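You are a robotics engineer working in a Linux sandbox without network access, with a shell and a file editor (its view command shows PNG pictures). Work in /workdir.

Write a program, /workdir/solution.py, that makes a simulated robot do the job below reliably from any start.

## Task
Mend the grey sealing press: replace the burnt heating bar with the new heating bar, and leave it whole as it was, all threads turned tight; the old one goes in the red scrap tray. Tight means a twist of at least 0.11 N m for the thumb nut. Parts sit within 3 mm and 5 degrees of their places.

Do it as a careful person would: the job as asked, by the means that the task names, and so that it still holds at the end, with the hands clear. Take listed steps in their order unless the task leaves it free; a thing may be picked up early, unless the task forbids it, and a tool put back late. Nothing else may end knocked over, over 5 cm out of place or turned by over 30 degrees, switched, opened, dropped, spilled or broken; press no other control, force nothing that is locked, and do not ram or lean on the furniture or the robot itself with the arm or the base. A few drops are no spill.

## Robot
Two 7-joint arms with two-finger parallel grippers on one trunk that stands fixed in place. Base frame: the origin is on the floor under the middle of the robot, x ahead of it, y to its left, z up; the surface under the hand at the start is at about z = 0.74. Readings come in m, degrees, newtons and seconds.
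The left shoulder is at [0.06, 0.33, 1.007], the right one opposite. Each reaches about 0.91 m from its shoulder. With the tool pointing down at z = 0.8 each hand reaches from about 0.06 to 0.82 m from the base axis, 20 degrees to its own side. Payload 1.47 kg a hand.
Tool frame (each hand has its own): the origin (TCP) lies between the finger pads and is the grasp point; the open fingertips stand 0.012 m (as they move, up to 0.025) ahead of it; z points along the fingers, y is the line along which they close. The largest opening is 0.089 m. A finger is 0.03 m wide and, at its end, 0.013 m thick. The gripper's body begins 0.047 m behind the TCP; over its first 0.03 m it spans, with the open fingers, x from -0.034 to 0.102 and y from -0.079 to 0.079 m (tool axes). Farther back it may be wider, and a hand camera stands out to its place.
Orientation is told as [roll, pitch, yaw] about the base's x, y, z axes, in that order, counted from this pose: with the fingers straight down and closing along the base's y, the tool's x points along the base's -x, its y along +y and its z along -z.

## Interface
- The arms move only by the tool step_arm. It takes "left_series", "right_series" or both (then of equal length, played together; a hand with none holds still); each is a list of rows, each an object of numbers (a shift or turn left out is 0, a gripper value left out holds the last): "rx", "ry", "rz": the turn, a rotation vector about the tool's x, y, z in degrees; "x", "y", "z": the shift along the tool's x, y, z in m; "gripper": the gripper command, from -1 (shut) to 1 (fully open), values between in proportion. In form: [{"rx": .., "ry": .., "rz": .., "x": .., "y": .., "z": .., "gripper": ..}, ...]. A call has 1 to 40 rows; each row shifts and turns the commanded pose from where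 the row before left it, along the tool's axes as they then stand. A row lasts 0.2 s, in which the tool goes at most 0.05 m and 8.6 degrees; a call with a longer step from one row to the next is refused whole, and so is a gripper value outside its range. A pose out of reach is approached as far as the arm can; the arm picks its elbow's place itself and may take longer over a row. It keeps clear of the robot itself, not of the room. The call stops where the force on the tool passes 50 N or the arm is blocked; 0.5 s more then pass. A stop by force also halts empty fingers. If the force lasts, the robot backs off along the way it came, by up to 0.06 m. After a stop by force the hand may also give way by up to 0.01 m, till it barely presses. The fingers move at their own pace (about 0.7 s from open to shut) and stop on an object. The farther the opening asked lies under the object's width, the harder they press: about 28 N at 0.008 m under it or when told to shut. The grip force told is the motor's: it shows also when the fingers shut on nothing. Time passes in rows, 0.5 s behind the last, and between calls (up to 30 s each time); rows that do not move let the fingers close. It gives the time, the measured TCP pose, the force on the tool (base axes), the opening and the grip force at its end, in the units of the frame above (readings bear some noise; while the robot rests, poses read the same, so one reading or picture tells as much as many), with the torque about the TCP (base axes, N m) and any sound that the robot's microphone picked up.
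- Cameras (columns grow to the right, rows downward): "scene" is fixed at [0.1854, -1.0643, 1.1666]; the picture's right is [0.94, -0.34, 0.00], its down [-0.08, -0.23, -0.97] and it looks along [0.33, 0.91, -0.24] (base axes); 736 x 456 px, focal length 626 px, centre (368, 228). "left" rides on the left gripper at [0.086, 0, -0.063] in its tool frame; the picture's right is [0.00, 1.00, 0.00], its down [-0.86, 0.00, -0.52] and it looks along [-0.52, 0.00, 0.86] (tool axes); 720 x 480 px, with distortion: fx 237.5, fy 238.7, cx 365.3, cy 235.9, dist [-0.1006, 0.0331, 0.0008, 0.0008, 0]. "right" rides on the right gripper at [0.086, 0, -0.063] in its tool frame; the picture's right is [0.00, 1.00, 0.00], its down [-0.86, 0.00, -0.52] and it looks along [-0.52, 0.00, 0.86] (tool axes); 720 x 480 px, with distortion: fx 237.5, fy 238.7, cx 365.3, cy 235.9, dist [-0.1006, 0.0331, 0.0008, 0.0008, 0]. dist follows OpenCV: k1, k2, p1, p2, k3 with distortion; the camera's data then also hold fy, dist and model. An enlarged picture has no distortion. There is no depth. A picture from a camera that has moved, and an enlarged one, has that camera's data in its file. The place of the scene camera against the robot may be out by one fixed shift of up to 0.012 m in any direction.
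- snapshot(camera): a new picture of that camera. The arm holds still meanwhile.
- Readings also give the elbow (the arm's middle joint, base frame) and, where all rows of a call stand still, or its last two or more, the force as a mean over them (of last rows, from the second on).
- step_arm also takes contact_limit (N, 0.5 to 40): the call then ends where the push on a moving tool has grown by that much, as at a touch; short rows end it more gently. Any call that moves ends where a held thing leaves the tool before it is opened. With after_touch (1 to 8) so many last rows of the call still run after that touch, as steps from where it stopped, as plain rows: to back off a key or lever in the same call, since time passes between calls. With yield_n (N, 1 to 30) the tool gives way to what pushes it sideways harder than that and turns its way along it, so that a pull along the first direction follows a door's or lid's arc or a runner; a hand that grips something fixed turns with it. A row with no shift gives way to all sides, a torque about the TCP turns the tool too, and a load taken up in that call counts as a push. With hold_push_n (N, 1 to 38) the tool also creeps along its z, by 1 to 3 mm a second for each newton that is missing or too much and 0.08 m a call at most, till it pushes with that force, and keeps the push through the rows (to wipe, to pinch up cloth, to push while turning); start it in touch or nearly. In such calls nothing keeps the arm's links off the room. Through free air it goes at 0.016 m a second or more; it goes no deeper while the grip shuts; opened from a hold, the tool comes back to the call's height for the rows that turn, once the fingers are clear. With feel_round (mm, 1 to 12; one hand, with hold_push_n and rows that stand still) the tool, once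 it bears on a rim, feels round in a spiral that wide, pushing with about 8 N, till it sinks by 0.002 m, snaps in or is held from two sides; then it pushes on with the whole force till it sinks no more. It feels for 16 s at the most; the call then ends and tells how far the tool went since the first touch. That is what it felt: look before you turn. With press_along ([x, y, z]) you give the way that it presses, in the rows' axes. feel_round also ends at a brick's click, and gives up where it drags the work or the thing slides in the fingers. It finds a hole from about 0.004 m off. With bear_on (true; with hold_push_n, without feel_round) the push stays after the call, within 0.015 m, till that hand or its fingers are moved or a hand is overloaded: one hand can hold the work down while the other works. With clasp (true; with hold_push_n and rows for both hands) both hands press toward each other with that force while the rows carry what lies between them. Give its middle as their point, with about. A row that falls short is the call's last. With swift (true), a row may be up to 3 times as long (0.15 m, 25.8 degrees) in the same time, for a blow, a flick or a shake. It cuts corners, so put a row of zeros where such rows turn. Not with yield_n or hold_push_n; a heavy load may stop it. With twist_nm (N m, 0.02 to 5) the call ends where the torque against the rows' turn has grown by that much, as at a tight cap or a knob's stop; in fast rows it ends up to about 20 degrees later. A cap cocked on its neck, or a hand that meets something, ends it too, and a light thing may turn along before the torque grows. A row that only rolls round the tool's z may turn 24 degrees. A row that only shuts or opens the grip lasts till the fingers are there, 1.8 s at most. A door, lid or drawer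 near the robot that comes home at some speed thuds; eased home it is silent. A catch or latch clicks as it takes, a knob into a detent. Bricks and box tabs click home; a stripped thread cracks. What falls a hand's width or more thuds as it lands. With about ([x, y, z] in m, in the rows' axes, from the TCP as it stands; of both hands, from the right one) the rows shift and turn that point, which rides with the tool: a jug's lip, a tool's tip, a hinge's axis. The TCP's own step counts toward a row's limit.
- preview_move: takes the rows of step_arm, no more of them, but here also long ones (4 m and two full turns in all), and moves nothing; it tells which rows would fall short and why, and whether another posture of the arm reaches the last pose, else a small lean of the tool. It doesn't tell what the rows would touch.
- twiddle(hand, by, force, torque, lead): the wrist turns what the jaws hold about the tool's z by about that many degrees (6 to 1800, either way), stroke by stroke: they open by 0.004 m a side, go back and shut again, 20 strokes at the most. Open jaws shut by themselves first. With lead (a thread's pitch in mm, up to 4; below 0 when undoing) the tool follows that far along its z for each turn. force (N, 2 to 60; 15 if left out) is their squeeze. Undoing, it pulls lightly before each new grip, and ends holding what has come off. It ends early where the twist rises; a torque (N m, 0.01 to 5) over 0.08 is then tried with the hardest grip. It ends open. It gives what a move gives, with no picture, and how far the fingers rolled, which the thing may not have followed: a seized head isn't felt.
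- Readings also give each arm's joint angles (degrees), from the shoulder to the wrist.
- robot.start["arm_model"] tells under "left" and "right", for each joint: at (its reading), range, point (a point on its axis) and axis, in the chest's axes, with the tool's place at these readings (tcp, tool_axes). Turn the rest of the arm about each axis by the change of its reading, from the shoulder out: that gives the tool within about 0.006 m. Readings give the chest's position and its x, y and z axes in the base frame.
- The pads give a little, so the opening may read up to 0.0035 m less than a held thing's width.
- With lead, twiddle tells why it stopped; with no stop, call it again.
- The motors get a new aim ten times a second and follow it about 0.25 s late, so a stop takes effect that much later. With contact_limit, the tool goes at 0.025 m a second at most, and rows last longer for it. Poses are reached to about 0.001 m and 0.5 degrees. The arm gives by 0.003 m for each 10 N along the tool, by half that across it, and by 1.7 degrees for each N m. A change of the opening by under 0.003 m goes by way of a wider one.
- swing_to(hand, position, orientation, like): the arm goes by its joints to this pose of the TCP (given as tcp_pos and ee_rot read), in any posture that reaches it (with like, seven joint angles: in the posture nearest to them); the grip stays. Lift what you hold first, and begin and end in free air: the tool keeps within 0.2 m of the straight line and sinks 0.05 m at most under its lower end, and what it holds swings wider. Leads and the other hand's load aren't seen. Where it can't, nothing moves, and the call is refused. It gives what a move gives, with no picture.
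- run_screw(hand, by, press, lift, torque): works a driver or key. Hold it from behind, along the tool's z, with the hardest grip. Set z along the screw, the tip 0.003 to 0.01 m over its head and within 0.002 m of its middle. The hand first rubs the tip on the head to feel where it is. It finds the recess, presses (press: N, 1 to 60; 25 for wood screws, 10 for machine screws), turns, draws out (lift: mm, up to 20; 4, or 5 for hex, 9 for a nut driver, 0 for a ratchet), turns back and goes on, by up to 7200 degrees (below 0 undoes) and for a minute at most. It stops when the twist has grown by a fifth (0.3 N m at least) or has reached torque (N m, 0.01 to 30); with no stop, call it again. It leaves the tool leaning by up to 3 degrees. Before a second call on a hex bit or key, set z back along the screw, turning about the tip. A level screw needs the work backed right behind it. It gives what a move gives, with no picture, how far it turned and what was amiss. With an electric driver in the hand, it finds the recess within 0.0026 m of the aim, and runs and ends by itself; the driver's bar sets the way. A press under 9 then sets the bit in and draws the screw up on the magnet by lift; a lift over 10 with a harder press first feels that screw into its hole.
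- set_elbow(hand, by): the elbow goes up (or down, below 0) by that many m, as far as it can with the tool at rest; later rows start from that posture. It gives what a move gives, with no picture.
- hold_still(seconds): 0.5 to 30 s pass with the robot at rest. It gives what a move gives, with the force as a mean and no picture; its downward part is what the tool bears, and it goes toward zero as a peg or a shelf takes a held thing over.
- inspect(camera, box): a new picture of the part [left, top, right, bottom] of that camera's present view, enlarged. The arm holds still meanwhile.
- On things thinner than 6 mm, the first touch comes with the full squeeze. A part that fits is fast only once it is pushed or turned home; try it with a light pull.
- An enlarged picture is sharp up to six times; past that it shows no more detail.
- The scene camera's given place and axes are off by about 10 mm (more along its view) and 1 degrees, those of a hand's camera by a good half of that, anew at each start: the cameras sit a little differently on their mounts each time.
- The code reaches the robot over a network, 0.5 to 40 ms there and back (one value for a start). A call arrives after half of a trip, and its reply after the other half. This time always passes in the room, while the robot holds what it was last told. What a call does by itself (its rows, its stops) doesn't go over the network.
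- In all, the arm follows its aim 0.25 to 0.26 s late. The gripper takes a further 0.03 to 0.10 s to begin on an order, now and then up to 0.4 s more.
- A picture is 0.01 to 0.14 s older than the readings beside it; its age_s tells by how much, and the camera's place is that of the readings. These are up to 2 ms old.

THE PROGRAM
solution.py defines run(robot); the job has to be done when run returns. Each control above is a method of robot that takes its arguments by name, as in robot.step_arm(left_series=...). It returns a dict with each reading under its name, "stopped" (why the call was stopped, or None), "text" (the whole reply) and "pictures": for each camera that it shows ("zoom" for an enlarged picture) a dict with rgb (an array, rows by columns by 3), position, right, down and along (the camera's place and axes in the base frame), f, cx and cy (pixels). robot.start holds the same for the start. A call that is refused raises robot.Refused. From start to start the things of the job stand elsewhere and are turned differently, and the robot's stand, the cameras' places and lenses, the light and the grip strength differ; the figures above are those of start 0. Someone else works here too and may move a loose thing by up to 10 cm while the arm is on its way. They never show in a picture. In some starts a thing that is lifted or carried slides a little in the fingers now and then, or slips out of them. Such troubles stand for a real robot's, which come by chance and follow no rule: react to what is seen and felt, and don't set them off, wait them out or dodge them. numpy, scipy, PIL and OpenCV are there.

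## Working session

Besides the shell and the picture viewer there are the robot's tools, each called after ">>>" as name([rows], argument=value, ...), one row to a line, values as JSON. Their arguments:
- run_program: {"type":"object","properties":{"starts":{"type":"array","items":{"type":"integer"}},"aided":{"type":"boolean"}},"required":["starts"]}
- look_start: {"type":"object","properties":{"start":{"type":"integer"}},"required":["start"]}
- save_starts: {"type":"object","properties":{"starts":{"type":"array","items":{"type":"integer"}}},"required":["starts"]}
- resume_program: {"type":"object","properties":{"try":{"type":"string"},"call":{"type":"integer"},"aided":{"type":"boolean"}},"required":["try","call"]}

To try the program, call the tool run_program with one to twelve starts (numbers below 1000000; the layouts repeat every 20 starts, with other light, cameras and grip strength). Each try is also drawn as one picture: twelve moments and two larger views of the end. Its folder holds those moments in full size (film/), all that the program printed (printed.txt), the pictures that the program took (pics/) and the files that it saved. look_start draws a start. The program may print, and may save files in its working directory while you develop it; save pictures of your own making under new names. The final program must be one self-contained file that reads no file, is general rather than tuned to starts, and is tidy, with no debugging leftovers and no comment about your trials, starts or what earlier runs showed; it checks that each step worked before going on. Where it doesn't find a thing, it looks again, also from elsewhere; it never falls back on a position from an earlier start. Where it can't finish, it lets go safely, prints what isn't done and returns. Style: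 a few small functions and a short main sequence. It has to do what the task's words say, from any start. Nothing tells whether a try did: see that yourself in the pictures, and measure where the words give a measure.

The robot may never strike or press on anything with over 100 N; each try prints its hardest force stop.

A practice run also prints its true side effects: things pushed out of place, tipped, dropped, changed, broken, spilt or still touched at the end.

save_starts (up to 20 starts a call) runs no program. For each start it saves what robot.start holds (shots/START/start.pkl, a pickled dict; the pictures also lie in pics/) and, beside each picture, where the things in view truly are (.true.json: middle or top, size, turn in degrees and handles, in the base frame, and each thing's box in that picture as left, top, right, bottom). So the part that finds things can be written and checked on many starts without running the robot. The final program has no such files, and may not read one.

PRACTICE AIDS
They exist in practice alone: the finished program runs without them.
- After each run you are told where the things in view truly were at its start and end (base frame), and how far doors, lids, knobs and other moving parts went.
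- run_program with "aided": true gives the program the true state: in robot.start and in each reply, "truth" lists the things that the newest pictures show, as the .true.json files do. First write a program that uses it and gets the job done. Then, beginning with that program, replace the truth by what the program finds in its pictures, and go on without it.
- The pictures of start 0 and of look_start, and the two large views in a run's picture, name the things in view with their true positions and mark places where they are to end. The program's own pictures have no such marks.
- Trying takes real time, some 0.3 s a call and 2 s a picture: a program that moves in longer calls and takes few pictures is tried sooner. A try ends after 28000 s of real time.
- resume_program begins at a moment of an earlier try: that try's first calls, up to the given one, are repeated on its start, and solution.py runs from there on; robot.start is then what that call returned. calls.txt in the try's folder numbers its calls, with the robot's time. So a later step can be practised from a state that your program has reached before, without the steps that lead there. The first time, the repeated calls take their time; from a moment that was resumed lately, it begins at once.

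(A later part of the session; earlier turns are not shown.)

```bash
cd /workdir; cat src/d_hand.py
```

```text
# ---------------------------------------------------------------- the hands

class Trouble(Exception):
    """A step did not work."""


OPEN = 0.089
TIP = 0.0265  # the fingertips' reach past the TCP, when they are nearly shut
KNUCKLE = 0.058  # how far the fingers' links stand out to each side, just above the TCP
REACH = 0.705  # from the shoulder, level, at the height of travel
TRAVEL = 0.90  # the TCP's height at which the fingers clear everything on the bench
HOME_JOINTS = [-22, -31, 0, 130, 0, 81, -142]
TOOL_AXES = np.array([-1, 1, -1, -1, 1, -1])  # a hand's frame here has z up and x the way its camera looks
MOUNT = rigid([-0.086, 0, 0.063], Rotation.from_matrix([[0, 0.8559, 0.5172], [1, 0, 0], [0, 0.5172, -0.8559]]).as_matrix())
WIDE_BOX, FINGER_BOXES = (120, 0, 600, 320), ((20, 260, 350, 480), (380, 260, 710, 480))
FINGER_EDGES = np.array([  # the silhouette of one open finger, as its camera sees it
    [(-16.41, 51.11, 2.45), (-15.96, 51.36, -9.05)], [(-8.83, 57.82, 26.06), (-8.15, 58.2, 8.06)],
    [(-15.63, 51.18, -10.12), (-15.57, 46.99, -10.18)], [(-10.99, 44.56, -10.9), (10.99, 44.32, -10.43)],
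    [(13.86, 44.34, -6.0), (13.85, 44.33, 22.0)], [(-8.9, 70.98, 41.74), (-9.04, 64.12, 35.11)]]) / 1000
FINGERS = [lines("black", FINGER_EDGES), lines("black", FINGER_EDGES[:, ::-1] * [1, -1, 1])]


def gripper_underside(opening):
    """Points on the fingertips, the fingers' links, the gripper's body, its camera and the wrist, in the hand's frame."""
    along, pad = np.linspace(-0.015, 0.015, 4), opening / 2
    half = np.vstack([lattice(along, (pad, pad + 0.007), [-TIP]), lattice(along, [pad + 0.014], [-0.017]),
                      lattice((-0.01, 0.01), np.linspace(0.03, KNUCKLE, 4), [0.012]),
                      lattice((-0.007, 0.007), (0.07, 0.088), [0.044]), lattice((-0.025, 0.025), (0.01, 0.03, 0.05), [0.047]),
                      lattice((-0.108, -0.09, -0.07, 0.057), [0.015], [0.066]), lattice(4 * along, (0.02, 0.06), (0.14, 0.2))])
    return np.vstack([half, half * [1, -1, 1]])


class Hand:
    def __init__(self, robot, side):
        self.robot, self.side, self.sign = robot, side, 1 if side == "left" else -1
        self.shoulder = np.array([0.06, 0.33 * self.sign])
        self.lens = robot.start["pictures"][side]
        self.mount, self.tint = MOUNT, None
        self.part, self.held, self.thickness = None, None, None  # what it holds, its frame in the hand's, the opening
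        self.read(robot.start)
        self.aim = self.pose

    def read(self, reply):
        position, angles, self.force, self.width, self.joints = (
            np.array(reply[f"{self.side}_{name}"])
            for name in ("tcp_pos", "ee_rot", "contact_force", "gripper_width", "joint angles"))
        self.pose = rigid(position, Rotation.from_euler("xyz", angles, degrees=True).as_matrix())

    def play(self, steps, **options):
        """Play steps (shift and rotation vector each); returns why they were stopped, if they were."""
        rows = [dict(zip(("x", "y", "z", "rx", "ry", "rz"), (np.r_[s[:3], np.degrees(s[3:])] * TOOL_AXES).tolist()))
                for s in steps]
        reply = self.robot.step_arm(**{f"{self.side}_series": rows}, **options)
        self.read(reply)
        for step in steps:
            self.aim = self.aim @ nudge(step)
        if reply["stopped"] or "hold_push_n" in options:
            self.aim = self.pose
        if self.part and abs(self.width - self.thickness) > 0.003:
            lost, self.part, self.aim = self.part, None, self.pose
            lost.frame = self.pose @ self.held
            raise Trouble(f"the {lost.name} slipped out of the {self.side} hand")
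        return reply["stopped"]

    def grip(self, width):
        self.read(self.robot.step_arm(**{f"{self.side}_series": [{"gripper": 2 * width / OPEN - 1}]}))

    def grips(self, part):
        return abs(self.width - part.shape.width) < 0.004

    def take(self, part, frame):
        """Shut the fingers on a part that has a frame."""
        if self.width > part.shape.width + 0.002 or part.lie:
            self.grip(0)
        if self.width < 0.005 or not (part.lie or self.grips(part)):
            raise Trouble(f"the fingers missed the {part.name}")
        self.part, self.thickness = part, self.width
        self.held = np.linalg.inv(rigid(self.pose[:3, 3], self.aim[:3, :3])) @ frame
        self.held[1, 3] = 0

    def rest(self):
        self.read(self.robot.hold_still(seconds=0.5))

    def slide(self, *targets, pace=0.04, roll=8.0, **options):
        """Go straight from pose to pose, by pace (m) or roll (degrees) a row; returns why it was stopped, if it was."""
        path = [self.aim]
        for target in targets:
            way = between(path[-1], target)
            turn = roll if np.abs(way[:5]).max() < 1e-6 else min(roll, 8.0)
            path += stages(path[-1], target, pace, turn)
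        steps = [between(a, b) for a, b in zip(path, path[1:])]
        for first in range(0, len(steps), 40):
            if stopped := self.play(steps[first:first + 40], **options):
                return stopped
        return None

    def go(self, *targets, **options):
        stopped = self.slide(*targets, **options)
        if stopped or np.linalg.norm(between(self.pose, targets[-1])[:3]) > 0.008:
            self.aim = self.pose
            raise Trouble(f"the {self.side} hand fell short: {stopped or 'out of reach'}")

    def settle(self, target, within=0.0005):
        """Go to a pose nearby, and take out what the joints' friction leaves."""
        for _ in range(6):
            self.go(target, pace=0.01)
            miss = between(self.pose, target)
            if max(np.abs(miss[:3]).max(), 0.1 * abs(miss[5])) < within:
                break
            self.aim = self.aim @ nudge(0.5 * between(self.aim, self.pose))

    def wind(self, frame):
        """A yaw, counted the way in which this wrist can turn far."""
        return (self.sign * yaw_of(frame) + 30) % 360 - 30

    def span(self, points):
        """How far the arm stretches to have its wrist over points; far across the chest it needs more."""
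        return np.linalg.norm(points[..., :2] - self.shoulder, axis=-1) + np.maximum(-self.sign * points[..., 1] - 0.18, 0)

    def reach(self, frame):
        return self.span(carried(frame, 0.2 * UP))

    def nearest(self, frame):
        """A pose, drawn toward the shoulder as far as it is out of reach."""
        return pose(*unit(self.shoulder - frame[:2, 3]) * max(0, self.reach(frame) - REACH)) @ frame

    def strain(self, frame):
        reach = self.reach(frame)
        return max(reach, 0.7 - reach) + (reach > REACH + 0.03) + abs(self.wind(frame) - 80) / 4000

    def rise(self):
        if self.aim[2, 3] < TRAVEL - 0.005:
            self.go(pose(z=TRAVEL - self.aim[2, 3]) @ self.aim, pace=0.02)

    def route(self, target):
        """Poses that lead to a target and make wide turns well short of what stands behind the press."""
        turn_from, turn_to = (np.array([min(end[0, 3], 0.5), *end[1:3, 3], self.wind(end)]) for end in (self.aim, target))
        turn = abs(turn_to[3] - turn_from[3])
        stations = np.linspace(turn_from, turn_to, 2 + int(turn / 150)) if turn > 30 else []
        return [pose(x, y, z, self.sign * wind) for x, y, z, wind in stations] + [target]

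    def travel(self, target):
        """Rise and cross over to above a pose."""
        self.rise()
        target = pose(z=max(0, TRAVEL - target[2, 3])) @ target
        if np.linalg.norm(between(self.aim, target)) > 0.005:
            self.go(*self.route(target))
            self.aim = self.aim @ nudge(0.3 * between(self.aim, self.pose))

    def withdraw(self):
        """Go aside, and there bring back an elbow that has wandered."""
        home = pose(0.36, 0.45 * self.sign, 1.06, 60 * self.sign)
        self.travel(home)
        if abs(self.joints[2]) > 20:
            try:
                self.read(self.robot.swing_to(hand=self.side, position=home[:3, 3].tolist(),
                                              orientation=[0, 0, yaw_of(home)], like=HOME_JOINTS))
            except self.robot.Refused:
                self.read(self.robot.set_elbow(hand=self.side, by=-0.15))
            self.aim = self.pose

    def picture(self, box):
        picture = self.robot.inspect(camera=self.side, box=[int(side) for side in box])["pictures"]["zoom"]
        axes = Rotation.from_matrix(np.column_stack([picture[name] for name in ("right", "down", "along")]))
        self.pose = rigid(self.pose[:3, 3], axes.as_matrix() @ MOUNT[:3, :3].T)
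        return picture

    def calibrate(self, station):
        """Find how the camera sits on the hand from its open fingers, seen against two backgrounds."""
        pictures = [self.picture(box) for box in FINGER_BOXES]
        self.travel(station)
        self.rest()
        self.tint = bench_colour(self.picture(WIDE_BOX)["rgb"])
        views = [View(picture, MOUNT, self.tint) for picture in pictures + [self.picture(box) for box in FINGER_BOXES]]
        fingers = pose()
        for reach in (0.012, 0.002):
            fingers = fit(FINGERS, views, fingers, [0.01] * 3 + [2] * 3, reach)
        if agreement(FINGERS, fingers, views) < 0.7:
            raise Trouble(f"the {self.side} camera does not make out its fingers")
        self.mount = np.linalg.inv(fingers) @ MOUNT

    def view(self, box):
        """An enlarged picture of a box of the camera's view, with what the gripper hides marked."""
        view = View(self.picture(box), self.pose @ self.mount, self.tint)
        pad, tip = self.width / 2, 0.027 - 22 * (self.width / 2) ** 2.36
        blocks = [lattice((-0.034, 0.1), (-0.06, 0.06), (0.047, 0.06))]
        for side in (-1, 1):
            blocks.append(lattice((-0.016, 0.016), (side * pad, side * (pad + 0.011)), (-tip, 0.047)))
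            blocks.append(lattice((-0.016, 0.016), (side * (pad + 0.005), side * (pad + 0.03)), (0.037 - tip, 0.047)))
        for block in blocks:
            view.hide(carried(self.pose, block))
        return view

    def close_views(self, shape, frame, sights):
        """Enlarged views of places along a part."""
        self.rest()
        views = []
        for along, radius in sights:
            x, y, depth = carried(np.linalg.inv(self.pose @ self.mount) @ frame, [along, 0, shape.extent[3]])
            spread = (x * x + y * y) / depth ** 2
            scale = self.lens["f"] * (1 + self.lens["dist"][0] * spread + self.lens["dist"][1] * spread ** 2) / depth
            half = np.clip(scale * radius * np.sqrt(1 + spread), 40, 240) * np.array([1.5, 1])
            middle = np.clip([self.lens["cx"] + scale * x, self.lens["cy"] + scale * y], half, [720, 480] - half)
            views.append(self.view([*(middle - half), *(middle + half)]))
        return views
```

```bash
cd /workdir; cat src/e_job.py
```

```text
# ---------------------------------------------------------------- the bench, and the room on it

STATIONS = ((0.52, 0.2, 1.08, 0), (0.62, 0.17, 1.08, -90), (0.47, 0.12, 1.02, 0), (0.58, 0.26, 1.04, 0))  # of the left hand


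class Bench:
    """The two hands, and what is known of the things before them."""

    def __init__(self, robot):
        self.robot = robot
        self.hands = [Hand(robot, side) for side in ("left", "right")]
        self.press, self.tray = Part("press", NUTS, (BODY,)), Part("scrap tray", TRAY, (TABLE,))
        self.arm = Part("press arm", ARM, (BODY + ARM_SEAT, TABLE), self.press, pose(z=ARM_SEAT))
        self.nuts = [Part("thumb nut", NUT, (TABLE, BODY + NUT_LOOSE, BODY + NUT_TIGHT), self.press, pose(x, 0, NUT_LOOSE))
                     for x in (-STUD, STUD)]
        self.cover = Part("cloth cover", COVER, (TABLE, BODY), self.press, pose())
        self.new_bar = Part("new heating bar", NEW_BAR, (TABLE + CARD[3], TABLE, BODY), self.press, pose())
        self.old_bar = Part("burnt heating bar", OLD_BAR, (TABLE + TRAY_FLOOR[3], TABLE, BODY), self.tray, pose(z=TRAY_FLOOR[3]))
        self.parts = [self.arm, *self.nuts, self.cover, self.new_bar, self.old_bar]
        self.views = {}
        self.grey = self.wood = self.bay = self.ground = None  # charts of the table

    def station(self, hand, number):
        x, y, z, yaw = STATIONS[number]
        return pose(x, y * hand.sign, z, yaw * hand.sign)

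    def survey(self, number):
        """Wide views from both hands, kept until they are found to be out of date."""
        if number not in self.views:
            for hand in sorted(self.hands, key=lambda hand: hand.pose[2, 3]):
                hand.travel(self.station(hand, number))
                hand.rest()
            self.views[number] = [hand.view(WIDE_BOX) for hand in self.hands]
        return self.views[number]

    def make_way(self, hand):
        for other in self.hands:
            if other is not hand or abs(hand.joints[2]) > 45:
                other.withdraw()

    def chart_table(self):
        """Chart the bare table and the press's own bay, which ends at a yellow line; anything else may be tall."""
        views = self.survey(0)
        self.grey, self.wood = bare_table(views)
        if self.grey.mean() < 0.05:
            raise Trouble("the cameras do not make out the bench")
        yellow = np.median(mean_shade("brass", views, GRID + UP * TABLE), axis=0) * (GRID[0, :, 1] > 0)
        self.bay = GRID[..., 1] < GRID[0, yellow.argmax(), 1]
        front, right = GRID[self.grey].min(axis=0)[:2]
        self.grey |= self.bay & (GRID[..., 1] > right) & (GRID[..., 0] > front + 0.015) & (GRID[..., 0] < self.press.frame[0, 3])
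        flat = self.grey | self.wood | (GRID[..., 0] < front)
        for part, margin in ((self.press, 0.07), (self.tray, 0)):
            flat |= widened(covered(carried(part.frame, corners(part.shape.extent))), margin) > 0
        self.ground = np.where(widened(flat, 0.02), TABLE, TABLE + 0.1)
        self.ground[covered(carried(self.new_bar.frame, corners(CARD)))] = TABLE + CARD[3]

    def lookalikes(self, part):
        """The frames of the other parts that might be taken for a part."""
        strips = [other for other in (self.cover, self.new_bar, self.old_bar) if not on_press(other)]
        return [other.frame for other in (self.nuts if part in self.nuts else strips) if other is not part and part.support]

    def relief(self, without):
        """A chart of how high everything but one part stands."""
        chart = self.ground.copy()
        for extent in (TRAY.extent, TRAY_FLOOR):
            chart[covered(carried(self.tray.frame, corners(extent)))] = TABLE + extent[3]
        blocks = [(self.press.frame, extent) for extent in PRESS_BLOCKS]
        blocks += [(part.frame, part.shape.extent) for part in self.parts if part is not without]
        for frame, extent in blocks:
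            chart = np.maximum(chart, covered(carried(frame, corners(extent))) * (frame[2, 3] + extent[3]))
        return chart


def crowding(relief, frame, points):
    """How many of a frame's points lie inside something."""
    points = carried(frame, points)
    return np.sum(read_off(relief, points) > points[:, 2] + 0.004)


def choose_parking(bench, part, start, hands, reserved=()):
    """A frame near a start where one of some hands can lay a part down, and it is easy to take up again."""
    shape, relief = part.shape, bench.relief(part)
    free = (relief == TABLE) & ((bench.grey | bench.wood) if part is bench.arm else widened(bench.grey, 0.006) > 0)
    for other in reserved:
        free &= ~covered(carried(other.parking, corners(other.shape.extent)))
    room, underside = clearance(free), gripper_underside(shape.width + 0.02)
    needs = ((room - 0.004, np.vstack([shape.flanks(), underside[underside[:, 2] == -0.017]])),
             (clearance(relief < TABLE + 0.035) - 0.006, underside[np.abs(underside[:, 1]) == KNUCKLE]))
    at_hand, handy = (np.any([hand.span(GRID) < REACH - 0.02 for hand in group], axis=0)
                      for group in (hands, in_reach(bench.hands, part.goal())))
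    allowed = at_hand & (widened(~bench.bay, 0.09) == 0) & (distances(carried(bench.press.frame, [FORK, 0, 0])) > 0.13)
    cost = distances(start[:, 3]) + 8 * np.maximum(GRID[..., 0] - 0.62, 0) + 2 * ~handy

    def score(turn):
        spares = np.array([spare for chart, points in needs for spare in shifted(chart, carried(turn, points))])
        twist = max(abs(hand.wind(turn) - hand.wind(start)) for hand in hands)
        merit = 15 * np.minimum(spares.min(axis=0), 0.025) - np.sum(spares < 0, axis=0) - cost - (twist / 400) ** 2
        return np.where(allowed & free, merit, -np.inf)

    merit, frame = best_frame(((yaw, score(pose(yaw=yaw))) for yaw in range(0, 360, 5)), TABLE)
    if merit == -np.inf:
        raise Trouble(f"there is no room to lay the {part.name} down")
    return frame


def in_reach(hands, frame):
    """The hands that reach a frame with ease, or else the nearest."""
    return [hand for hand in hands if hand.reach(frame) < REACH] or [min(hands, key=lambda hand: hand.reach(frame))]


# ---------------------------------------------------------------- finding things

LOOSE, FLAT, IN_FINGERS = (0.01, 0.01, 0.003, 1, 1, 5), (0.01, 0.01, 0, 0, 0, 5), (0.001, 0.0005, 0.006, 0.3, 0.3, 0.5)
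FALLEN_LEVELS = (TABLE, TABLE + 0.012, TABLE + 0.03, BODY, BODY + 0.012)


def odds(bench, part, z, barred):
    """A chart that favours places near a part's last one, and rules out those where it can't be."""
    chart = -sum(distances(frame[:, 3]) < 0.02 for frame in barred if abs(frame[2, 3] - z) < 0.02)
    if part.frame is None:
        return chart
    if part.support:
        relief = bench.relief(part)
        buried, afloat = -widened(-relief, CELL) > z + 0.008, widened(relief, part.shape.extent[1] / 2) < z - 0.02
        taken = sum(distances(frame[:, 3]) < 0.016 + part.shape.extent[1] / 4 for frame in bench.lookalikes(part))
        chart = chart - (buried | afloat) - taken
    return chart - 0.4 * distances(part.frame[:, 3])


def candidates(bench, part, views, fallen, barred):
    """For each way in which a part may stand or lie, its best score and place in wide views."""
    for lie in part.shape.lies if fallen else [None]:
        for z in FALLEN_LEVELS if fallen else part.levels[:1] if part.frame is None else part.levels:
            marks, contrast = (lie.marks, lie.contrast) if lie else (part.shape.marks, 1)
            yield *search(marks, part.shape.period, views, z, odds(bench, part, z, barred), contrast), lie


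def sightings(bench, part):
    """Where and how the wide views show something like a part, the likeliest first, from one station after another."""
    for number in range(len(STATIONS)):
        for fallen in (False, True) if part.support and part.frame is not None else (False,):
            barred = []
            for _ in range(2):
                score, frame, lie = max(candidates(bench, part, bench.survey(number), fallen, barred), key=lambda c: c[0])
                if score < 0.15:
                    break
                if part.frame is not None:
                    frame = min((frame @ turn for turn in part.shape.turns()), key=lambda f: abs(between(part.frame, f)[5]))
                yield frame, lie
                barred.append(frame)
    raise Trouble(f"the {part.name} is not to be found")


def grasp_for(hands, shape, *frames):
    """The hand that gets at a part most easily at all of these frames, and its upright pose for the first of them."""
    def grasps(hand, frame):
        return sorted((levelled(frame) @ turn @ pose(z=shape.grip) for turn in shape.turns()), key=hand.strain)

    hand = min(hands, key=lambda hand: max(hand.strain(grasps(hand, frame)[0]) for frame in frames))
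    return hand, grasps(hand, frames[0])[0]


def viewpoints(hand, shape, frame, height):
    """Poses for looking along a part: from the nearer side, from above and from the farther side."""
    grasp = grasp_for([hand], shape, frame)[1]
    above = hand.nearest(pose(*grasp[:2, 3], height, yaw_of(grasp)) @ pose(shape.sights[0][0] + 0.056))
    near, far = sorted((above @ pose(y=side * 0.06) for side in (-1, 1)), key=hand.reach)
    return near, above, hand.nearest(far)


def look(bench, hand, shape, frame, sights, places):
    bench.make_way(hand)
    views = []
    for viewpoint in places:
        hand.travel(viewpoint)
        views += hand.close_views(shape, frame, sights)
    return views


def inspect(bench, hand, part, guess):
    """The exact frame of a part that stands upright near a guess, or None."""
    shape = part.shape
    views = look(bench, hand, shape, guess, shape.sights, viewpoints(hand, shape, guess, TRAVEL)[:2])
    for reach in (0.005, 0.01):
        frame = fit(shape.outlines, views, guess, FLAT if part is bench.press else LOOSE, reach)
        level = pose(*frame[:2, 3], min(part.levels, key=lambda z: abs(z - frame[2, 3])), yaw_of(frame))
        if misfit(shape, frame, level) < 0.002:
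            frame = fit(shape.outlines, views, level, FLAT, 0.002)
        plain_top = shape is not NUT or roughness(views, frame @ pose(z=shape.extent[3]), 0.007) < 0.05
        if plain_top and agreement(shape.outlines, frame, views) > 0.6:
            return frame
    return None


def peer(bench, hand, part, guess):
    """The frame and the lie of a part that lies anyhow near a guess; the lie is None where it isn't there."""
    shape = part.shape
    views = look(bench, hand, shape, guess, [(0, shape.extent[1] + 0.03)], viewpoints(hand, shape, guess, TRAVEL + 0.03))
    relief = -widened(-bench.relief(part), CELL)
    best = 0.75, guess, None
    for lie, yaw in itertools.product(shape.lies, (0, 180)):
        score, frame = home_in(lie.marks, views, guess @ pose(yaw=yaw), -shape.spine()[0, 0])
        if score / lie.contrast > best[0] and crowding(relief, frame, shape.spine() + 0.004 * UP) < 0.6 * len(shape.spine()):
            best = score / lie.contrast, frame if shape is not NUT else levelled(frame), lie
    return best[1:]


def locate(bench, part, hands, *goals):
    """Find a part where it was last seen, or else anywhere; returns the hand that found it."""
    bench.views.clear()
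    for guess, lie in itertools.chain([(part.frame, part.lie)], sightings(bench, part)):
        hand = grasp_for(hands, part.shape, guess, *goals)[0]
        if lie or hand.reach(guess) > REACH:
            hand = grasp_for(bench.hands, part.shape, guess)[0]
        if lie:
            guess, lie = peer(bench, hand, part, guess)
            if not lie:
                continue
        frame = inspect(bench, hand, part, guess)
        if any(misfit(part.shape, guess if frame is None else frame, other) < 0.009 + part.shape.extent[1] / 4
               for other in bench.lookalikes(part)):
            continue
        if frame is not None:
            if part is not bench.press or misfit(part.shape, frame, part.frame) > part.shape.play:
                part.frame, part.lie = frame, None
            return hand
        if lie:
            part.frame, part.lie = guess, lie
            return hand


def misfit(shape, frame, goal):
    """How far the ends of a part are from where they should be."""
    ends = shape.spine()[[0, -1]]
    return min(np.linalg.norm(carried(frame @ turn, ends) - carried(goal, ends), axis=1).max() for turn in shape.turns())


# ---------------------------------------------------------------- picking up and putting down

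def reach_down(hand, grasp, opening):
    hand.travel(grasp)
    hand.grip(opening)
    hand.go(pose(z=0.025) @ grasp, pace=0.01, contact_limit=10)
    hand.settle(pose(z=0.025) @ grasp, 0.001)
    if hand.slide(grasp, pace=0.004, contact_limit=6):
        if hand.pose[2, 3] > grasp[2, 3] + 0.005:
            raise Trouble("the fingers met something on their way down")
        hand.go(pose(z=0.002) @ hand.aim)


def lift(hand):
    hand.go(pose(z=0.02) @ hand.aim, pace=0.003, contact_limit=14)


def let_go(hand):
    hand.part = None
    if hand.width < OPEN - 0.005:
        hand.grip(min(OPEN, max(hand.width + 0.012, 0.025)))
    hand.rise()
    hand.grip(OPEN)


def pick(bench, hand, part, grasp):
    """Take a part from where it was just seen, and lift it off its seat."""
    bench.make_way(hand)
    if part.shape is NUT and not part.lie and any(apart(part.frame, bench.press.frame @ pose(x)) < 0.005 for x in (-STUD, STUD)):
        unscrew(hand, part)
        hand.take(part, hand.aim @ pose(z=BODY + NUT_LOOSE - NUT_GRIP))
    else:
        reach_down(hand, grasp, part.opening())
        hand.take(part, part.frame)
    lift(hand)


def carry(bench, hand, target):
    """Take the held part to above a pose of the hand, no higher than it needs to clear what lies on the way."""
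    path = [hand.aim]
    for station in hand.route(target):
        path += stages(path[-1], station, 0.02, 7)
    shape, relief = hand.part.shape, widened(bench.relief(hand.part), 0.026)
    lowest = np.vstack([carried(hand.held, shape.spine() - 0.12 * shape.extent[1] * UP), gripper_underside(0)])
    rises = [np.max(read_off(relief, points) - points[:, 2]) + 0.014 for points in (carried(at, lowest) for at in path)]
    heights = np.pad([at[2, 3] + rise for at, rise in zip(path, rises)], 1, "edge")
    heights = np.max([heights[:-2], heights[1:-1], heights[2:]], axis=0)
    hand.go(*(pose(z=z - at[2, 3]) @ at for at, z in zip(path, heights)), pace=0.025)


def put(bench, hand, goal, seated=False):
    """Lower the held part to a frame, by sight and then by touch, and let go of it there."""
    part, shape, relief = hand.part, hand.part.shape, widened(bench.relief(hand.part), 0.01)

    def trouble(frame):
        at = frame @ np.linalg.inv(hand.held)
        return (hand.strain(at) + abs(hand.wind(at) - hand.wind(hand.aim)) / 3000
                + 0.02 * crowding(relief, at, gripper_underside(hand.width)))

    goal = min((goal @ turn for turn in shape.turns()), key=trouble)
    clear = pose(z=0.035 if shape is ARM else 0.02)
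    carry(bench, hand, goal @ np.linalg.inv(hand.held))
    hand.go(clear @ goal @ np.linalg.inv(hand.held), pace=0.01, contact_limit=6)
    if seated:
        views = hand.close_views(shape, hand.pose @ hand.held, shape.sights)
        frame = fit(shape.outlines, views, hand.pose @ hand.held, IN_FINGERS, 0.005)
        if agreement(shape.outlines, frame, views) > 0.2:
            hand.held = np.linalg.inv(hand.pose) @ frame
        hand.settle(clear @ goal @ np.linalg.inv(hand.held))
    target = goal @ np.linalg.inv(hand.held)
    touched = hand.slide(pose(z=-0.012) @ target, pace=0.002, contact_limit=4)
    if seated and shape is not ARM and hand.pose[2, 3] > target[2, 3] + 0.002:
        hand.play([np.zeros(6)] * 3, hold_push_n=4, feel_round=4)
    if seated and (not touched or hand.pose[2, 3] > target[2, 3] + (0.008 if shape is ARM else 0.003)):
        raise Trouble(f"the {part.name} does not go down into its place")
    part.frame = goal
    let_go(hand)


# ---------------------------------------------------------------- the thumb nuts

STROKE, STROKE_RISE = 130, 0.00029  # degrees, and what the thread gives for them
NUT_GRIP = BODY + 0.0395  # the TCP's height at a nut on its stud: the fingertips just clear the cover


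def stroke_ends(hand, nut):
    """The hand's poses at a nut on its stud, turned fully clockwise and fully anticlockwise."""
    return [pose(*nut.frame[:2, 3], NUT_GRIP, 75 * hand.sign + way * STROKE / 2) for way in (-1, 1)]


def grip_nut(hand, nut, at):
    if hand.width < 0.028:
        hand.grip(0.031)
    hand.go(at, roll=19)
    hand.grip(0)
    if not hand.grips(nut):
        raise Trouble("the fingers missed the thumb nut")


def comes_free(hand):
    """Pull lightly on what is gripped."""
    here = hand.aim
    hand.play([np.r_[0.002 * UP, 0, 0, 0]] * 2 + [np.zeros(6)] * 3)
    if hand.force[2] > -2.5 and hand.pose[2, 3] > here[2, 3] + 0.002:
        return True
    hand.go(here)
    return False


def unscrew(hand, nut):
    """Turn a nut till it is off its thread, and keep hold of it."""
    start, end = stroke_ends(hand, nut)
    reach_down(hand, start, 0.035)
    hand.settle(start)
    for count in range(30):
        grip_nut(hand, nut, start)
        hand.go(end, roll=15)
        if nut.frame[2, 3] + (count + 3) * STROKE_RISE > BODY + NUT_LOOSE and comes_free(hand):
            return
    raise Trouble("the thumb nut does not come off")


def screw_down(bench, hand, nut):
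    """Run a nut down its stud, tighten it, and check that it bears the twist and sits low."""
    end, start = stroke_ends(hand, nut)
    reach_down(hand, pose(z=0.003) @ start, 0.035)
    hand.settle(pose(z=0.003) @ start)
    for count in range(30):
        rise, push = (0.003, 0.0015) if count < 3 else (0, 0)  # a push starts the thread
        grip_nut(hand, nut, pose(z=rise) @ start)
        if push:
            hand.go(pose(z=rise - push) @ start)
        if hand.slide(pose(z=rise - push) @ end, roll=12, twist_nm=0.12):
            break
    for _ in range(4):
        grip_nut(hand, nut, start)
        tight = hand.slide(start @ pose(yaw=-60), roll=2, twist_nm=0.19) and abs(np.degrees(between(start, hand.pose)[5])) < 20
        if tight:
            break
    let_go(hand)
    locate(bench, nut, [hand])
    if not tight or nut.frame[2, 3] > BODY + NUT_TIGHT + 0.002:
        raise Trouble("the thumb nut is not tight")


# ---------------------------------------------------------------- parts that have fallen

MEETING = pose(0.42, 0, 0.94)  # where the hands pass a part to each other


def tipped(yaw, lean):
    """A hand's pose at a nut, leaning about the nut's middle."""
    return pose(z=0.008, yaw=yaw) @ leaning(pitch=lean) @ pose(z=NUT.grip - 0.008)


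def holds(part):
    """The poses of a hand that takes a part, in the part's frame, each with its drawback."""
    if part.shape is not NUT:
        return [(pose(along, 0, part.shape.grip, yaw), 3 * abs(along))
                for along in (0, -0.02, 0.02, -0.04, 0.04) for yaw in range(0, 360, 180 if part.lie else part.shape.period)]
    on_side = part.lie is not None and part.lie.roll == 90
    return [(tipped(yaw, lean), on_side * abs(yaw) / 60 + lean / 100)
            for yaw in range(-180, 180, 15) for lean in ((-20, -10, 0) if part.lie else (0,))]


def best_hold(hands, part, frame, relief):
    """The best way to take a part at a frame: how cramped it is, its drawback, the hand and its pose."""
    underside = gripper_underside(part.opening())
    return min(((crowding(relief, frame @ hold, underside) + 100 * (hand.reach(frame @ hold) > REACH + 0.03),
                 drawback + hand.strain(frame @ hold), hand, frame @ hold)
                for hold, drawback in holds(part) for hand in hands), key=lambda way: way[:2])


def rake(bench, part, relief):
    """Draw a part out of a tight corner, with the shut fingertips on its top."""
    shape, tips, wider = part.shape, gripper_underside(0), widened(relief, part.shape.extent[2] - 0.004)
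    touches = [levelled(part.frame) @ pose(yaw=yaw) @ pose(-0.006, 0, shape.extent[3] + TIP)
               for yaw in (range(0, 360, 30) if shape is NUT else (-90, 90))]
    hand, touch = min(itertools.product(bench.hands, touches),
                      key=lambda way: 0.1 * crowding(relief, way[1], tips) + way[0].strain(way[1]))

    def trouble(pull):
        swept = sum(crowding(wider, pose(*pull * share) @ part.frame, shape.spine())
                    + crowding(relief, pose(*pull * share) @ touch, tips) for share in (0.25, 0.5, 0.75, 1))
        end = pose(*pull) @ part.frame
        return (swept / 4 + sum(min(best_hold(bench.hands, part, end, chart)[0], 8) for chart in (relief, wider))
                + 20 * np.linalg.norm(pull) + 100 * (not read_off(table, end[None, :3, 3])[0]))

    table = clearance(bench.grey | bench.wood) > 0.02
    pull = min(np.vstack([ring(0, distance, 0, 16) for distance in (0.015, 0.03, 0.05, 0.08, 0.12)]), key=trouble)
    bench.make_way(hand)
    hand.travel(touch)
    hand.grip(0)
    hand.go(pose(z=0.03) @ touch, pace=0.01, contact_limit=6)
    hand.slide(pose(z=-0.008) @ touch, pace=0.002, contact_limit=3)
    hand.slide(pose(*pull) @ hand.aim, pace=0.003, hold_push_n=6)
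    part.frame = pose(*pull) @ part.frame
    hand.rise()
    hand.grip(OPEN)


def hand_over(bench, giver):
    """Pass a long part, held on its side or back, to the other hand, which takes it from its top; returns that hand."""
    part, shape, taker = giver.part, giver.part.shape, next(hand for hand in bench.hands if hand is not giver)
    if abs(giver.width - shape.width) < 0.0025:
        roll, upright = 180, pose(z=shape.extent[3]) @ leaning(roll=180)
    else:
        roll = -90 if part.lie.roll < 0 else 90
        upright = pose(z=shape.width / 2) @ leaning(roll=roll) @ pose(z=-giver.width / 2)
    giver.held = giver.held @ upright
    facing = pose(yaw=180 * (giver.held[1, 2] * giver.sign > -0.5))
    giver.travel(MEETING @ facing)
    giver.go(MEETING @ leaning(roll=-giver.sign * abs(roll) / 2) @ facing)
    frame, along = giver.aim @ giver.held, np.linalg.inv(giver.held)[0, 3]
    grasp = frame @ pose(along + (0.05 if along < 0.01 else -0.05), 0, shape.grip, 180 * (frame[0, 0] > 0))
    back = pose(z=0.18)
    taker.travel(levelled(grasp @ back))
    taker.grip(shape.width + 0.03)
    taker.go(grasp @ back, grasp @ pose(z=0.05))
    taker.go(grasp, pace=0.005, contact_limit=8)
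    taker.take(part, frame)
    giver.part = part.lie = None
    giver.grip(giver.width + 0.02)
    giver.go(giver.aim @ back, levelled(giver.aim @ back))
    giver.grip(OPEN)
    giver.withdraw()
    taker.go(levelled(grasp))
    return taker


def lay_aside(bench, hand, part):
    """Lay the held part on free table; one that has fallen is turned toward upright on the way."""
    if part.lie and part.shape is NUT:
        lean = -np.degrees(np.arcsin(hand.aim[2, 0]))
        hand.held = np.linalg.inv(tipped(0, min(lean + 70, 60)))
    elif part.lie and part is not bench.old_bar and part.frame[2, 2] > 0.997 and part.frame[2, 3] < TABLE + 0.015:
        hand = hand_over(bench, hand)
    place = choose_parking(bench, part, levelled(hand.aim @ hand.held), [hand])
    if part is bench.cover and part.parking is not None:
        part.parking = place
    put(bench, hand, place)


# ---------------------------------------------------------------- the job

ATTEMPTS, SHIFTS = 6, 8


def move(bench, part):
    """Bring a part to its goal, from wherever and however it lies; returns the hand that saw it there."""
    support = part.support if part.parking is None else None
    seated = support is bench.press
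    within = 0.028 if not seated else 0.003 if part is bench.arm else 0.007
    for _ in range(SHIFTS):
        hand = locate(bench, part, bench.hands, part.goal())
        upright = not part.lie or support is bench.tray
        down = not support or carried(part.frame, part.shape.spine())[:, 2].max() < part.seat()[2, 3] + within / 3
        if upright and down and misfit(part.shape, part.frame, part.goal()) < within:
            return hand
        if upright and support and not (seated and on_press(part)):
            locate(bench, support, [hand])
            hand = locate(bench, part, bench.hands, part.goal())
        shift(bench, hand, part, seated)
    raise Trouble(f"the {part.name} is not in its place")


def on_press(part):
    return part.frame[2, 3] > TABLE + 0.02


def shift(bench, hand, part, seated):
    """Take a part to its goal where that can be done in one go, or else to where it is easier to take."""
    relief = widened(bench.relief(part), CELL)
    cramped, _, _, grasp = best_hold([hand], part, part.frame, relief)
    direct = (not part.lie or part is bench.old_bar) and not (seated and on_press(part))
    if direct and (on_press(part) or not cramped) and max(hand.reach(part.frame), hand.reach(part.goal())) < REACH + 0.03:
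        pick(bench, hand, part, grasp)
        put(bench, hand, part.goal(), seated)
        return
    cramped, _, hand, grasp = best_hold(bench.hands, part, part.frame, relief)
    if cramped and not on_press(part):
        rake(bench, part, relief)
    else:
        pick(bench, hand, part, grasp)
        lay_aside(bench, hand, part)


def fasten(bench, nut):
    screw_down(bench, move(bench, nut), nut)


def empty_hands(bench):
    """Take the fingers off the work, and lay aside what a hand still holds."""
    for hand in sorted(bench.hands, key=lambda hand: hand.part is not None):
        if hand.part:
            bench.make_way(hand)
            lift(hand)
            put(bench, hand, choose_parking(bench, hand.part, levelled(hand.aim @ hand.held), [hand]))
        let_go(hand)


def persist(step, bench, *arguments):
    """Do a step, starting it afresh where it goes wrong."""
    for attempt in range(ATTEMPTS):
        try:
            if attempt:
                empty_hands(bench)
            return step(bench, *arguments)
        except (Trouble, bench.robot.Refused) as trouble:
            if attempt == ATTEMPTS - 1:
                raise
            print(f"{trouble}; trying again")


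def note_press(bench):
    """Note where the parts are that are still on the press."""
    for nut in bench.nuts:
        nut.frame = nut.seat() @ pose(z=NUT_TIGHT - NUT_LOOSE)
    bench.cover.frame = bench.old_bar.frame = bench.press.frame


def plan_parking(bench, parts):
    for number, part in enumerate(parts):
        part.parking = None
        part.parking = choose_parking(bench, part, part.frame, in_reach(bench.hands, part.frame), parts[:number])


def look_round(bench):
    """Calibrate the cameras, find the press, the new bar and the tray, and plan where to lay parts down."""
    for hand in bench.hands:
        hand.calibrate(bench.station(hand, 0))
    bench.views.clear()
    for part in (bench.arm, bench.new_bar, bench.tray):
        part.frame = None
        part.frame = next(sightings(bench, part))[0]
    bench.press.frame = bench.arm.frame @ pose(z=-ARM_SEAT)
    note_press(bench)
    bench.chart_table()
    plan_parking(bench, [bench.cover, bench.arm])


def look_again(bench):
    """With the arm off, measure where the press stands, and plan where to lay the other parts."""
    for part in (bench.tray, bench.press):
        locate(bench, part, bench.hands)
    note_press(bench)
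    plan_parking(bench, [bench.cover, *bench.nuts])


def mend(bench):
    persist(look_round, bench)
    persist(move, bench, bench.arm)
    persist(look_again, bench)
    for part in (*bench.nuts, bench.cover, bench.old_bar):
        persist(move, bench, part)
    for part, landmarks in zip((bench.new_bar, bench.cover, *bench.nuts, bench.arm), (PINS, NEW_BAR, COVER, COVER, NUTS)):
        part.parking, bench.press.shape = None, landmarks
        persist(fasten if part.shape is NUT else move, bench, part)


def clear_hands(bench):
    empty_hands(bench)
    for hand in bench.hands:
        hand.withdraw()


def run(robot):
    bench = Bench(robot)
    try:
        mend(bench)
        print("The press is mended, and the burnt bar is in the scrap tray.")
    except (Trouble, robot.Refused) as trouble:
        print(f"The press is not mended: {trouble}.")
    try:
        persist(clear_hands, bench)
    except (Trouble, robot.Refused) as trouble:
        print(f"The hands are not clear: {trouble}.")
```

```bash
cd /workdir; cat mk.sh xmk.sh lg.sh ev.sh; cat dev/hook.py; cat dev/ed.py; ls dev; ls runs | tail -30
```

```text
#!/bin/bash
cd /workdir; cat src/[a-z]_*.py > solution.py; [ "$1" = final ] || cat dev/hook.py >> solution.py; python -m pyflakes solution.py 2>/dev/null; python -m py_compile solution.py && wc -l solution.py; rm -rf __pycache__
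#!/bin/bash
# xmk.sh dev/exp.py : src + hook + experiment (defines mend)
cd /workdir; cat src/[a-z]_*.py dev/hook.py "$@" > solution.py; python -m pyflakes solution.py 2>/dev/null | grep -v redefinition; python -m py_compile solution.py && wc -l solution.py; rm -rf __pycache__
#!/bin/bash
# lg.sh run from to
awk -v a=$2 -v b=$3 '{ if (match($0,/^  #[0-9]+/)) n=substr($0,4,RLENGTH-3)+0; if (n>=a && n<=b) print }' /workdir/runs/$1/log.txt | sed -e "s/contact_limit/cl/; s/stopped in row/row/; s/the force on the tool changed by as much as was asked.*/force/; s/  */ /g; s/\[ /[/g; s/ \]/]/g" | cut -c1-${4:-210}
#!/bin/bash
# ev.sh run from to [width]: events only
./lg.sh $1 $2 $3 ${4:-200} | grep -v '^ #[0-9]* t=' | grep -v "SWING\|^FIT [0-9]* [A-Z_]* flat\|STEP empty\|STEP choose" | sed -e 's/^FIT [0-9]* //; s/moved \[[^]]*\] //; s/press arm/arm/g; s/thumb nut/nut/g; s/heating bar/bar/g; s/cloth cover/cover/g; s/\[-*0\. -*0\. /[/g'


# ---- dev hook
import pickle, builtins, traceback
_log = open('log.txt', 'w')
def log(*a): builtins.print(*a, file=_log, flush=True)
def print(*a): log('PRINT', *a); builtins.print(f"[#{Spy.me.n}]", *a)
np.set_printoptions(precision=4, suppress=True, linewidth=200)
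class Spy:
    def __init__(s, robot): Spy.me = s; s.robot, s.start, s.Refused, s.n, s.pics, s.last, s.tag, s.truth, s.fits = robot, robot.start, robot.Refused, 0, [], robot.start, '', {}, []; s.drop, s.drops = False, 0; s.rng = np.random.default_rng(int(robot.start['pictures'].get('left', {'rgb': np.zeros(1)})['rgb'].sum()))
    def __getattr__(s, name):
        def call(**k):
            if s.drop and name == 'step_arm':
                s.drop = False; key = next(a for a in k if 'series' in a); rows = [dict(r) for r in k[key][:s.rng.integers(len(k[key])) + 1]]
                rows[-1]['gripper'] = 2 * (s.last[key[:-7] + '_gripper_width'] + 0.008) / OPEN - 1
                s.n += 1; s.robot.step_arm(**{key: rows}); k = {key: [{'gripper': -1}]}; print('INJECTED DROP after row', len(rows))
            s.n += 1; r = getattr(s.robot, name)(**k)
            if 'time_s' in r: s.last = r
            if r.get('truth'): s.truth = r['truth']
            if name == 'inspect':
                r['pictures']['zoom']['idx'] = len(s.pics); pic = dict(r['pictures']['zoom']); pic.pop('rgb'); side = k['camera']
                s.pics.append(dict(pic, n=s.n, tag=s.tag, side=side, box=k['box'], p=s.last.get(side + '_tcp_pos'), rot=s.last.get(side + '_ee_rot'), w=s.last.get(side + '_gripper_width'), truth=r.get('truth')))
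            elif name == 'swing_to': log(f"  #{s.n} SWING {k['hand']}", r[k['hand'] + '_joint angles'], r[k['hand'] + '_tcp_pos'])
            elif name == 'step_arm':
                side = 'left' if 'left_series' in k else 'right'; g = lambda n: np.array(r[side + '_' + n]); rows = k[side + '_series']
                opt = {a: b for a, b in k.items() if 'series' not in a}
                extra = [l[:160] for l in r['text'].split('\n') if not l.startswith(('left_', 'right_', 'chest', 'time', 'stopped')) and 'joints allow' not in l]
                log(f"  #{s.n} t={r['time_s']} {side[0]} {len(rows)}{' g' if 'gripper' in rows[0] else ''} {opt or ''} p={g('tcp_pos')} r={g('ee_rot')} F={g('contact_force')} Tz={g('torque')[2]} w={g('gripper_width')} q={g('joint angles')[:3]} {'STOP ' + r['stopped'][:90] if r['stopped'] else ''} {extra or ''}")
            return r
        return call
def _fmt(f): return f"{(f[:3, 3] * 1000).round(1)} {Rotation.from_matrix(f[:3, :3]).as_euler('xyz', degrees=True).round(1)}"
_view_init = View.__init__
def _vi(self, picture, camera, tint): _view_init(self, picture, camera, tint); self.idx, self.tint, self.hidden = picture['idx'], tint, []
View.__init__ = _vi
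_hide = View.hide
def _hd(self, points): _hide(self, points); self.hidden.append(points)
View.hide = _hd
_fit = fit
def fit(outlines, views, start, freedom, reach):
    frame = _fit(outlines, views, start, freedom, reach); s = Spy.me
    name = next((k for k, v in globals().items() if isinstance(v, Shape) and v.outlines is outlines), 'FINGERS')
    want = dict(ARM='cloth cover|press arm', COVER='cloth cover', NEW_BAR='new heating bar', OLD_BAR='burnt heating bar', NUT='thumb nut', TRAY='red scrap tray', PINS='grey press body', NUTS='thumb nut').get(name, '').split('|')
    tr = [t for t in s.truth if t['name'] in want and 'centre' in t]
    log(f"FIT {len(s.fits)} {name} {'hand' if freedom is IN_FINGERS else 'flat' if freedom is FLAT else 'loose'} {_fmt(frame)} moved {(between(start, frame)[:3] * 1000).round(1)} agree {[round(float(agreement([o], frame, views)), 2) for o in outlines]}", [(t['centre'], t['yaw'], t['tilt']) for t in tr])
    s.fits.append(dict(name=name, start=start, frame=frame, freedom=freedom, n=s.n, views=[(v.idx, v.camera, v.tint, v.hidden) for v in views], truth=s.truth))
    return frame
def _name_of(marks):
    for k, v in globals().items():
        if isinstance(v, Shape):
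            if v.marks is marks: return k
            for l in v.lies:
                if l.marks is marks: return f'{k}/{l.roll}'
_cands = candidates
def candidates(bench, part, views, fallen, barred):
    r = list(_cands(bench, part, views, fallen, barred))
    log('SEARCH', part.name, [v.idx for v in views], ' | '.join('%.2f %s %s %d' % (s, l and l.roll, (f[:3, 3] * 1000).round().astype(int), yaw_of(f)) for s, f, l in sorted(r, key=lambda c: -c[0])[:3]))
    return r
_home = home_in
def home_in(marks, views, guess, overhang):
    r = _home(marks, views, guess, overhang); s = Spy.me
    log('HOME', _name_of(marks), '%.2f' % r[0], _fmt(r[1]), [v.idx for v in views])
    s.fits.append(dict(name='HOME ' + _name_of(marks), start=guess, frame=r[1], freedom=None, n=s.n, views=[(v.idx, v.camera, v.tint, v.hidden) for v in views], truth=s.truth))
    return r
def _truth_of(part):
    want = part.name.replace('scrap tray', 'red scrap tray')
    return [(t['centre'], t['yaw'], t['tilt']) for t in Spy.me.truth if t['name'] == want and 'centre' in t]
def _wrap(name):
    f = globals()[name]
    def g(*a, **k):
        log(f"STEP {name} #{Spy.me.n} t={Spy.me.last['time_s']}", [(x.name + (f' lie {x.lie.roll}' if x.lie else '') + ('' if x.frame is None else ' ' + _fmt(x.frame))) if isinstance(x, Part) else x.side if isinstance(x, Hand) else _fmt(x) for x in a if isinstance(x, (Part, Hand)) or (isinstance(x, np.ndarray) and x.shape == (4, 4))])
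        r = f(*a, **k)
        if name == 'peer': log('PEER', _fmt(r[0]), r[1] and r[1].roll, _truth_of(a[2]))
        if name == 'choose_parking': log('PARK', _fmt(r))
        return r
    globals()[name] = g
for _n in ('move', 'put', 'pick', 'screw_down', 'peer', 'rake', 'hand_over', 'lay_aside', 'choose_parking'): _wrap(_n)
_plan = plan_parking
def plan_parking(bench, parts):
    pickle.dump(dict(grey=bench.grey, wood=bench.wood, bay=bench.bay, ground=bench.ground, frames=[p.frame for p in (bench.press, bench.tray, *bench.parts)]), open('chart.pkl', 'wb'))
    _plan(bench, parts)
DROP = {'press arm': 0.6, 'cloth cover': 0.5, 'new heating bar': 0.6, 'burnt heating bar': 0.0, 'thumb nut': 0.0}
_carry, _seen = carry, set()
def carry(bench, hand, target):
    s = Spy.me; key = (id(hand.part), hand.part.parking is None)
    if key not in _seen and s.rng.random() < DROP.get(hand.part.name, 0): s.drop = True
    _seen.add(key)
    try: _carry(bench, hand, target)
    finally: s.drop = False
_run = run
def run(robot):
    s = Spy(robot)
    if not all(k in s.start.get('pictures', {}) for k in ('left', 'right')):
        s.start = dict(s.start, pictures={k: robot.snapshot(camera=k)['pictures'][k] for k in ('left', 'right')})
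    try: _run(s)
    except Exception: log(traceback.format_exc()); raise
    finally: pickle.dump(s.pics, open('pics.pkl', 'wb')); pickle.dump(s.fits, open('fits.pkl', 'wb'))
def sub(f,a,b):
    f='/workdir/src/'+f; s=open(f).read(); assert s.count(a)==1,(f,a,s.count(a)); open(f,'w').write(s.replace(a,b))
ba.py
ba2.py
ba3.py
ba4.py
ba5.py
c1.pkl
c1.py
c2.pkl
c2.py
c3.pkl
c3.py
c3e.pkl
c4.pkl
c4.py
c5.py
c6.py
cal.pkl
cal6.pkl
col.py
col2.py
d1.py
ds.py
e1.py
e10.py
e11.py
e12.py
e2.py
e3.py
e4.py
e5.py
e6.py
e7.py
e8.py
e9.py
ed.py
eyes.pkl
fing.pkl
fingfit.pkl
fl.py
fl2.py
fl3.py
fl4.py
hook.py
inhand.py
lies.py
lv.py
o1.py
r1.py
r2.py
r3.py
r4.py
rays.pkl
refit.py
show.py
sp.py
t1.py
t2.py
t5.py
t6.py
t7.py
t8.py
vlib.py
x1.py
x2.py
x3.py
x4.py
x5.py
xlib.py
xres.py
027_start12
027_start13
027_start14
027_start15
027_start16
027_start17
027_start18
027_start19
028_start202
028_start205
028_start206
028_start209
028_start210
028_start211
028_start213
028_start215
028_start216
028_start217
028_start218
028_start219
029_start220
029_start221
029_start222
029_start223
029_start224
029_start226
029_start227
029_start228
029_start229
029_start232
```

```bash
cd /workdir; cp -r src src_029; for r in runs/029_*; do echo $r; grep -B1 "PRINT.*fell short" $r/log.txt | grep -v "^--" | cut -c1-230 | sed 's/  */ /g' | head -8; done; grep -h -B1 "PRINT.*slipped" runs/02[678]*/log.txt | grep -v "^--" | sed 's/  */ /g' | sed 's/.* w=/w=/' | cut -c1-200 | head -30
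```

```text
runs/029_start220
 #509 t=694.6 l 9 {'contact_limit': 10} p=[0.5803 0.0457 0.8188] r=[-0.6 12.5 98.1] F=[-1.2 -0.6 1.7] Tz=0.04 w=0.0339 q=[-7.9 35.5 38. ] STOP stopped in row 9 (left hand): the force on the tool changed by as much as was asked; 
PRINT the left hand fell short: stopped in row 9 (left hand): the force on the tool changed by as much as was asked; the commanded pose now lies on the row's line, as far along as the tool got; trying again
 #524 t=709.9 l 9 {'contact_limit': 10} p=[0.5798 0.0448 0.8185] r=[-0.6 12.4 98.5] F=[-1.9 -0.2 3.3] Tz=0.01 w=0.0343 q=[-7. 35.1 37.1] STOP stopped in row 9 (left hand): the force on the tool changed by as much as was asked; 
PRINT the left hand fell short: stopped in row 9 (left hand): the force on the tool changed by as much as was asked; the commanded pose now lies on the row's line, as far along as the tool got; trying again
runs/029_start221
 #674 t=1007.0 l 1 p=[0.7368 0.1401 0.9313] r=[-0.3 0. 90.2] F=[ 0. 0. -0.8] Tz=0.0 w=0.0889 q=[ 17.8 66.8 -12.9] ['left hand out of reach, approached as far as the arm can: row 1 (row 1: the arm is stretched; short by 0.
PRINT the left hand fell short: out of reach; trying again
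 #723 t=1061.1 l 1 p=[0.703 0.0467 0.9315] r=[-0.2 0.1 86.9] F=[-0.6 0.6 -0.2] Tz=0.02 w=0.0889 q=[ 25.8 64.5 -10. ] ['left hand out of reach, approached as far as the arm can: row 1 (row 1: the arm is stretched; short by 0
PRINT the left hand fell short: out of reach; trying again
 #764 t=1106.7 l 1 p=[0.702 0.0436 0.9298] r=[-0.2 0. 87.1] F=[ 1. -0.3 0.2] Tz=-0.03 w=0.0889 q=[25.4 63.7 -6. ] ['left hand out of reach, approached as far as the arm can: row 1 (row 1: the arm is stretched; short by 0.0
PRINT the left hand fell short: out of reach; trying again
 #909 t=1306.9 l 4 p=[0.7291 0.1163 0.9288] r=[ 0.1 0. 165.1] F=[ 0.4 0.4 -0.1] Tz=0.0 w=0.0889 q=[12.4 66.2 27.6] ['left hand out of reach, approached as far as the arm can: row 4 (row 4: the arm is stretched; short by 0.
PRINT The press is not mended: the left hand fell short: out of reach.
runs/029_start222
runs/029_start223
runs/029_start224
runs/029_start226
runs/029_start227
 #122 t=292.4 r 5 p=[ 0.479 -0.2011 0.9066] r=[ 2.6 -1.6 1. ] F=[-0.5 -0.2 -0.6] Tz=0.02 w=0.0 q=[-26.1 -4.2 41.9] ['stops so far: 2, the hardest at 51 N']
PRINT the right hand fell short: out of reach; trying again
runs/029_start228
 #1023 t=1612.5 r 5 p=[ 0.5715 -0.118 0.8961] r=[-0.1 -0.2 12.9] F=[ 0.1 -0.2 0.5] Tz=-0.01 w=0.0002 q=[-4.1 22.4 30.4] 
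PRINT the right hand fell short: out of reach; trying again
runs/029_start229
runs/029_start232
w=0.0 q=[-8.3 37.1 30. ] 
PRINT the cloth cover slipped out of the right hand; trying again
w=0.0 q=[-17. 12.1 40.8] STOP stopped in row 10 (left hand): the held thing left the tool; the commanded pose is now the 
PRINT the new heating bar slipped out of the left hand; trying again
w=0.0 q=[14.7 17.9 21.6] STOP stopped in row 17 (left hand): the held thing left the tool; the commanded pose is now the ['heard: thud']
PRINT the thumb nut slipped out of the left hand; trying again
w=0.0001 q=[-5.8 38.5 53. ] STOP stopped in row 9 (right hand): the held thing left the tool; the commanded pose is now the 
PRINT the cloth cover slipped out of the right hand; trying again
```

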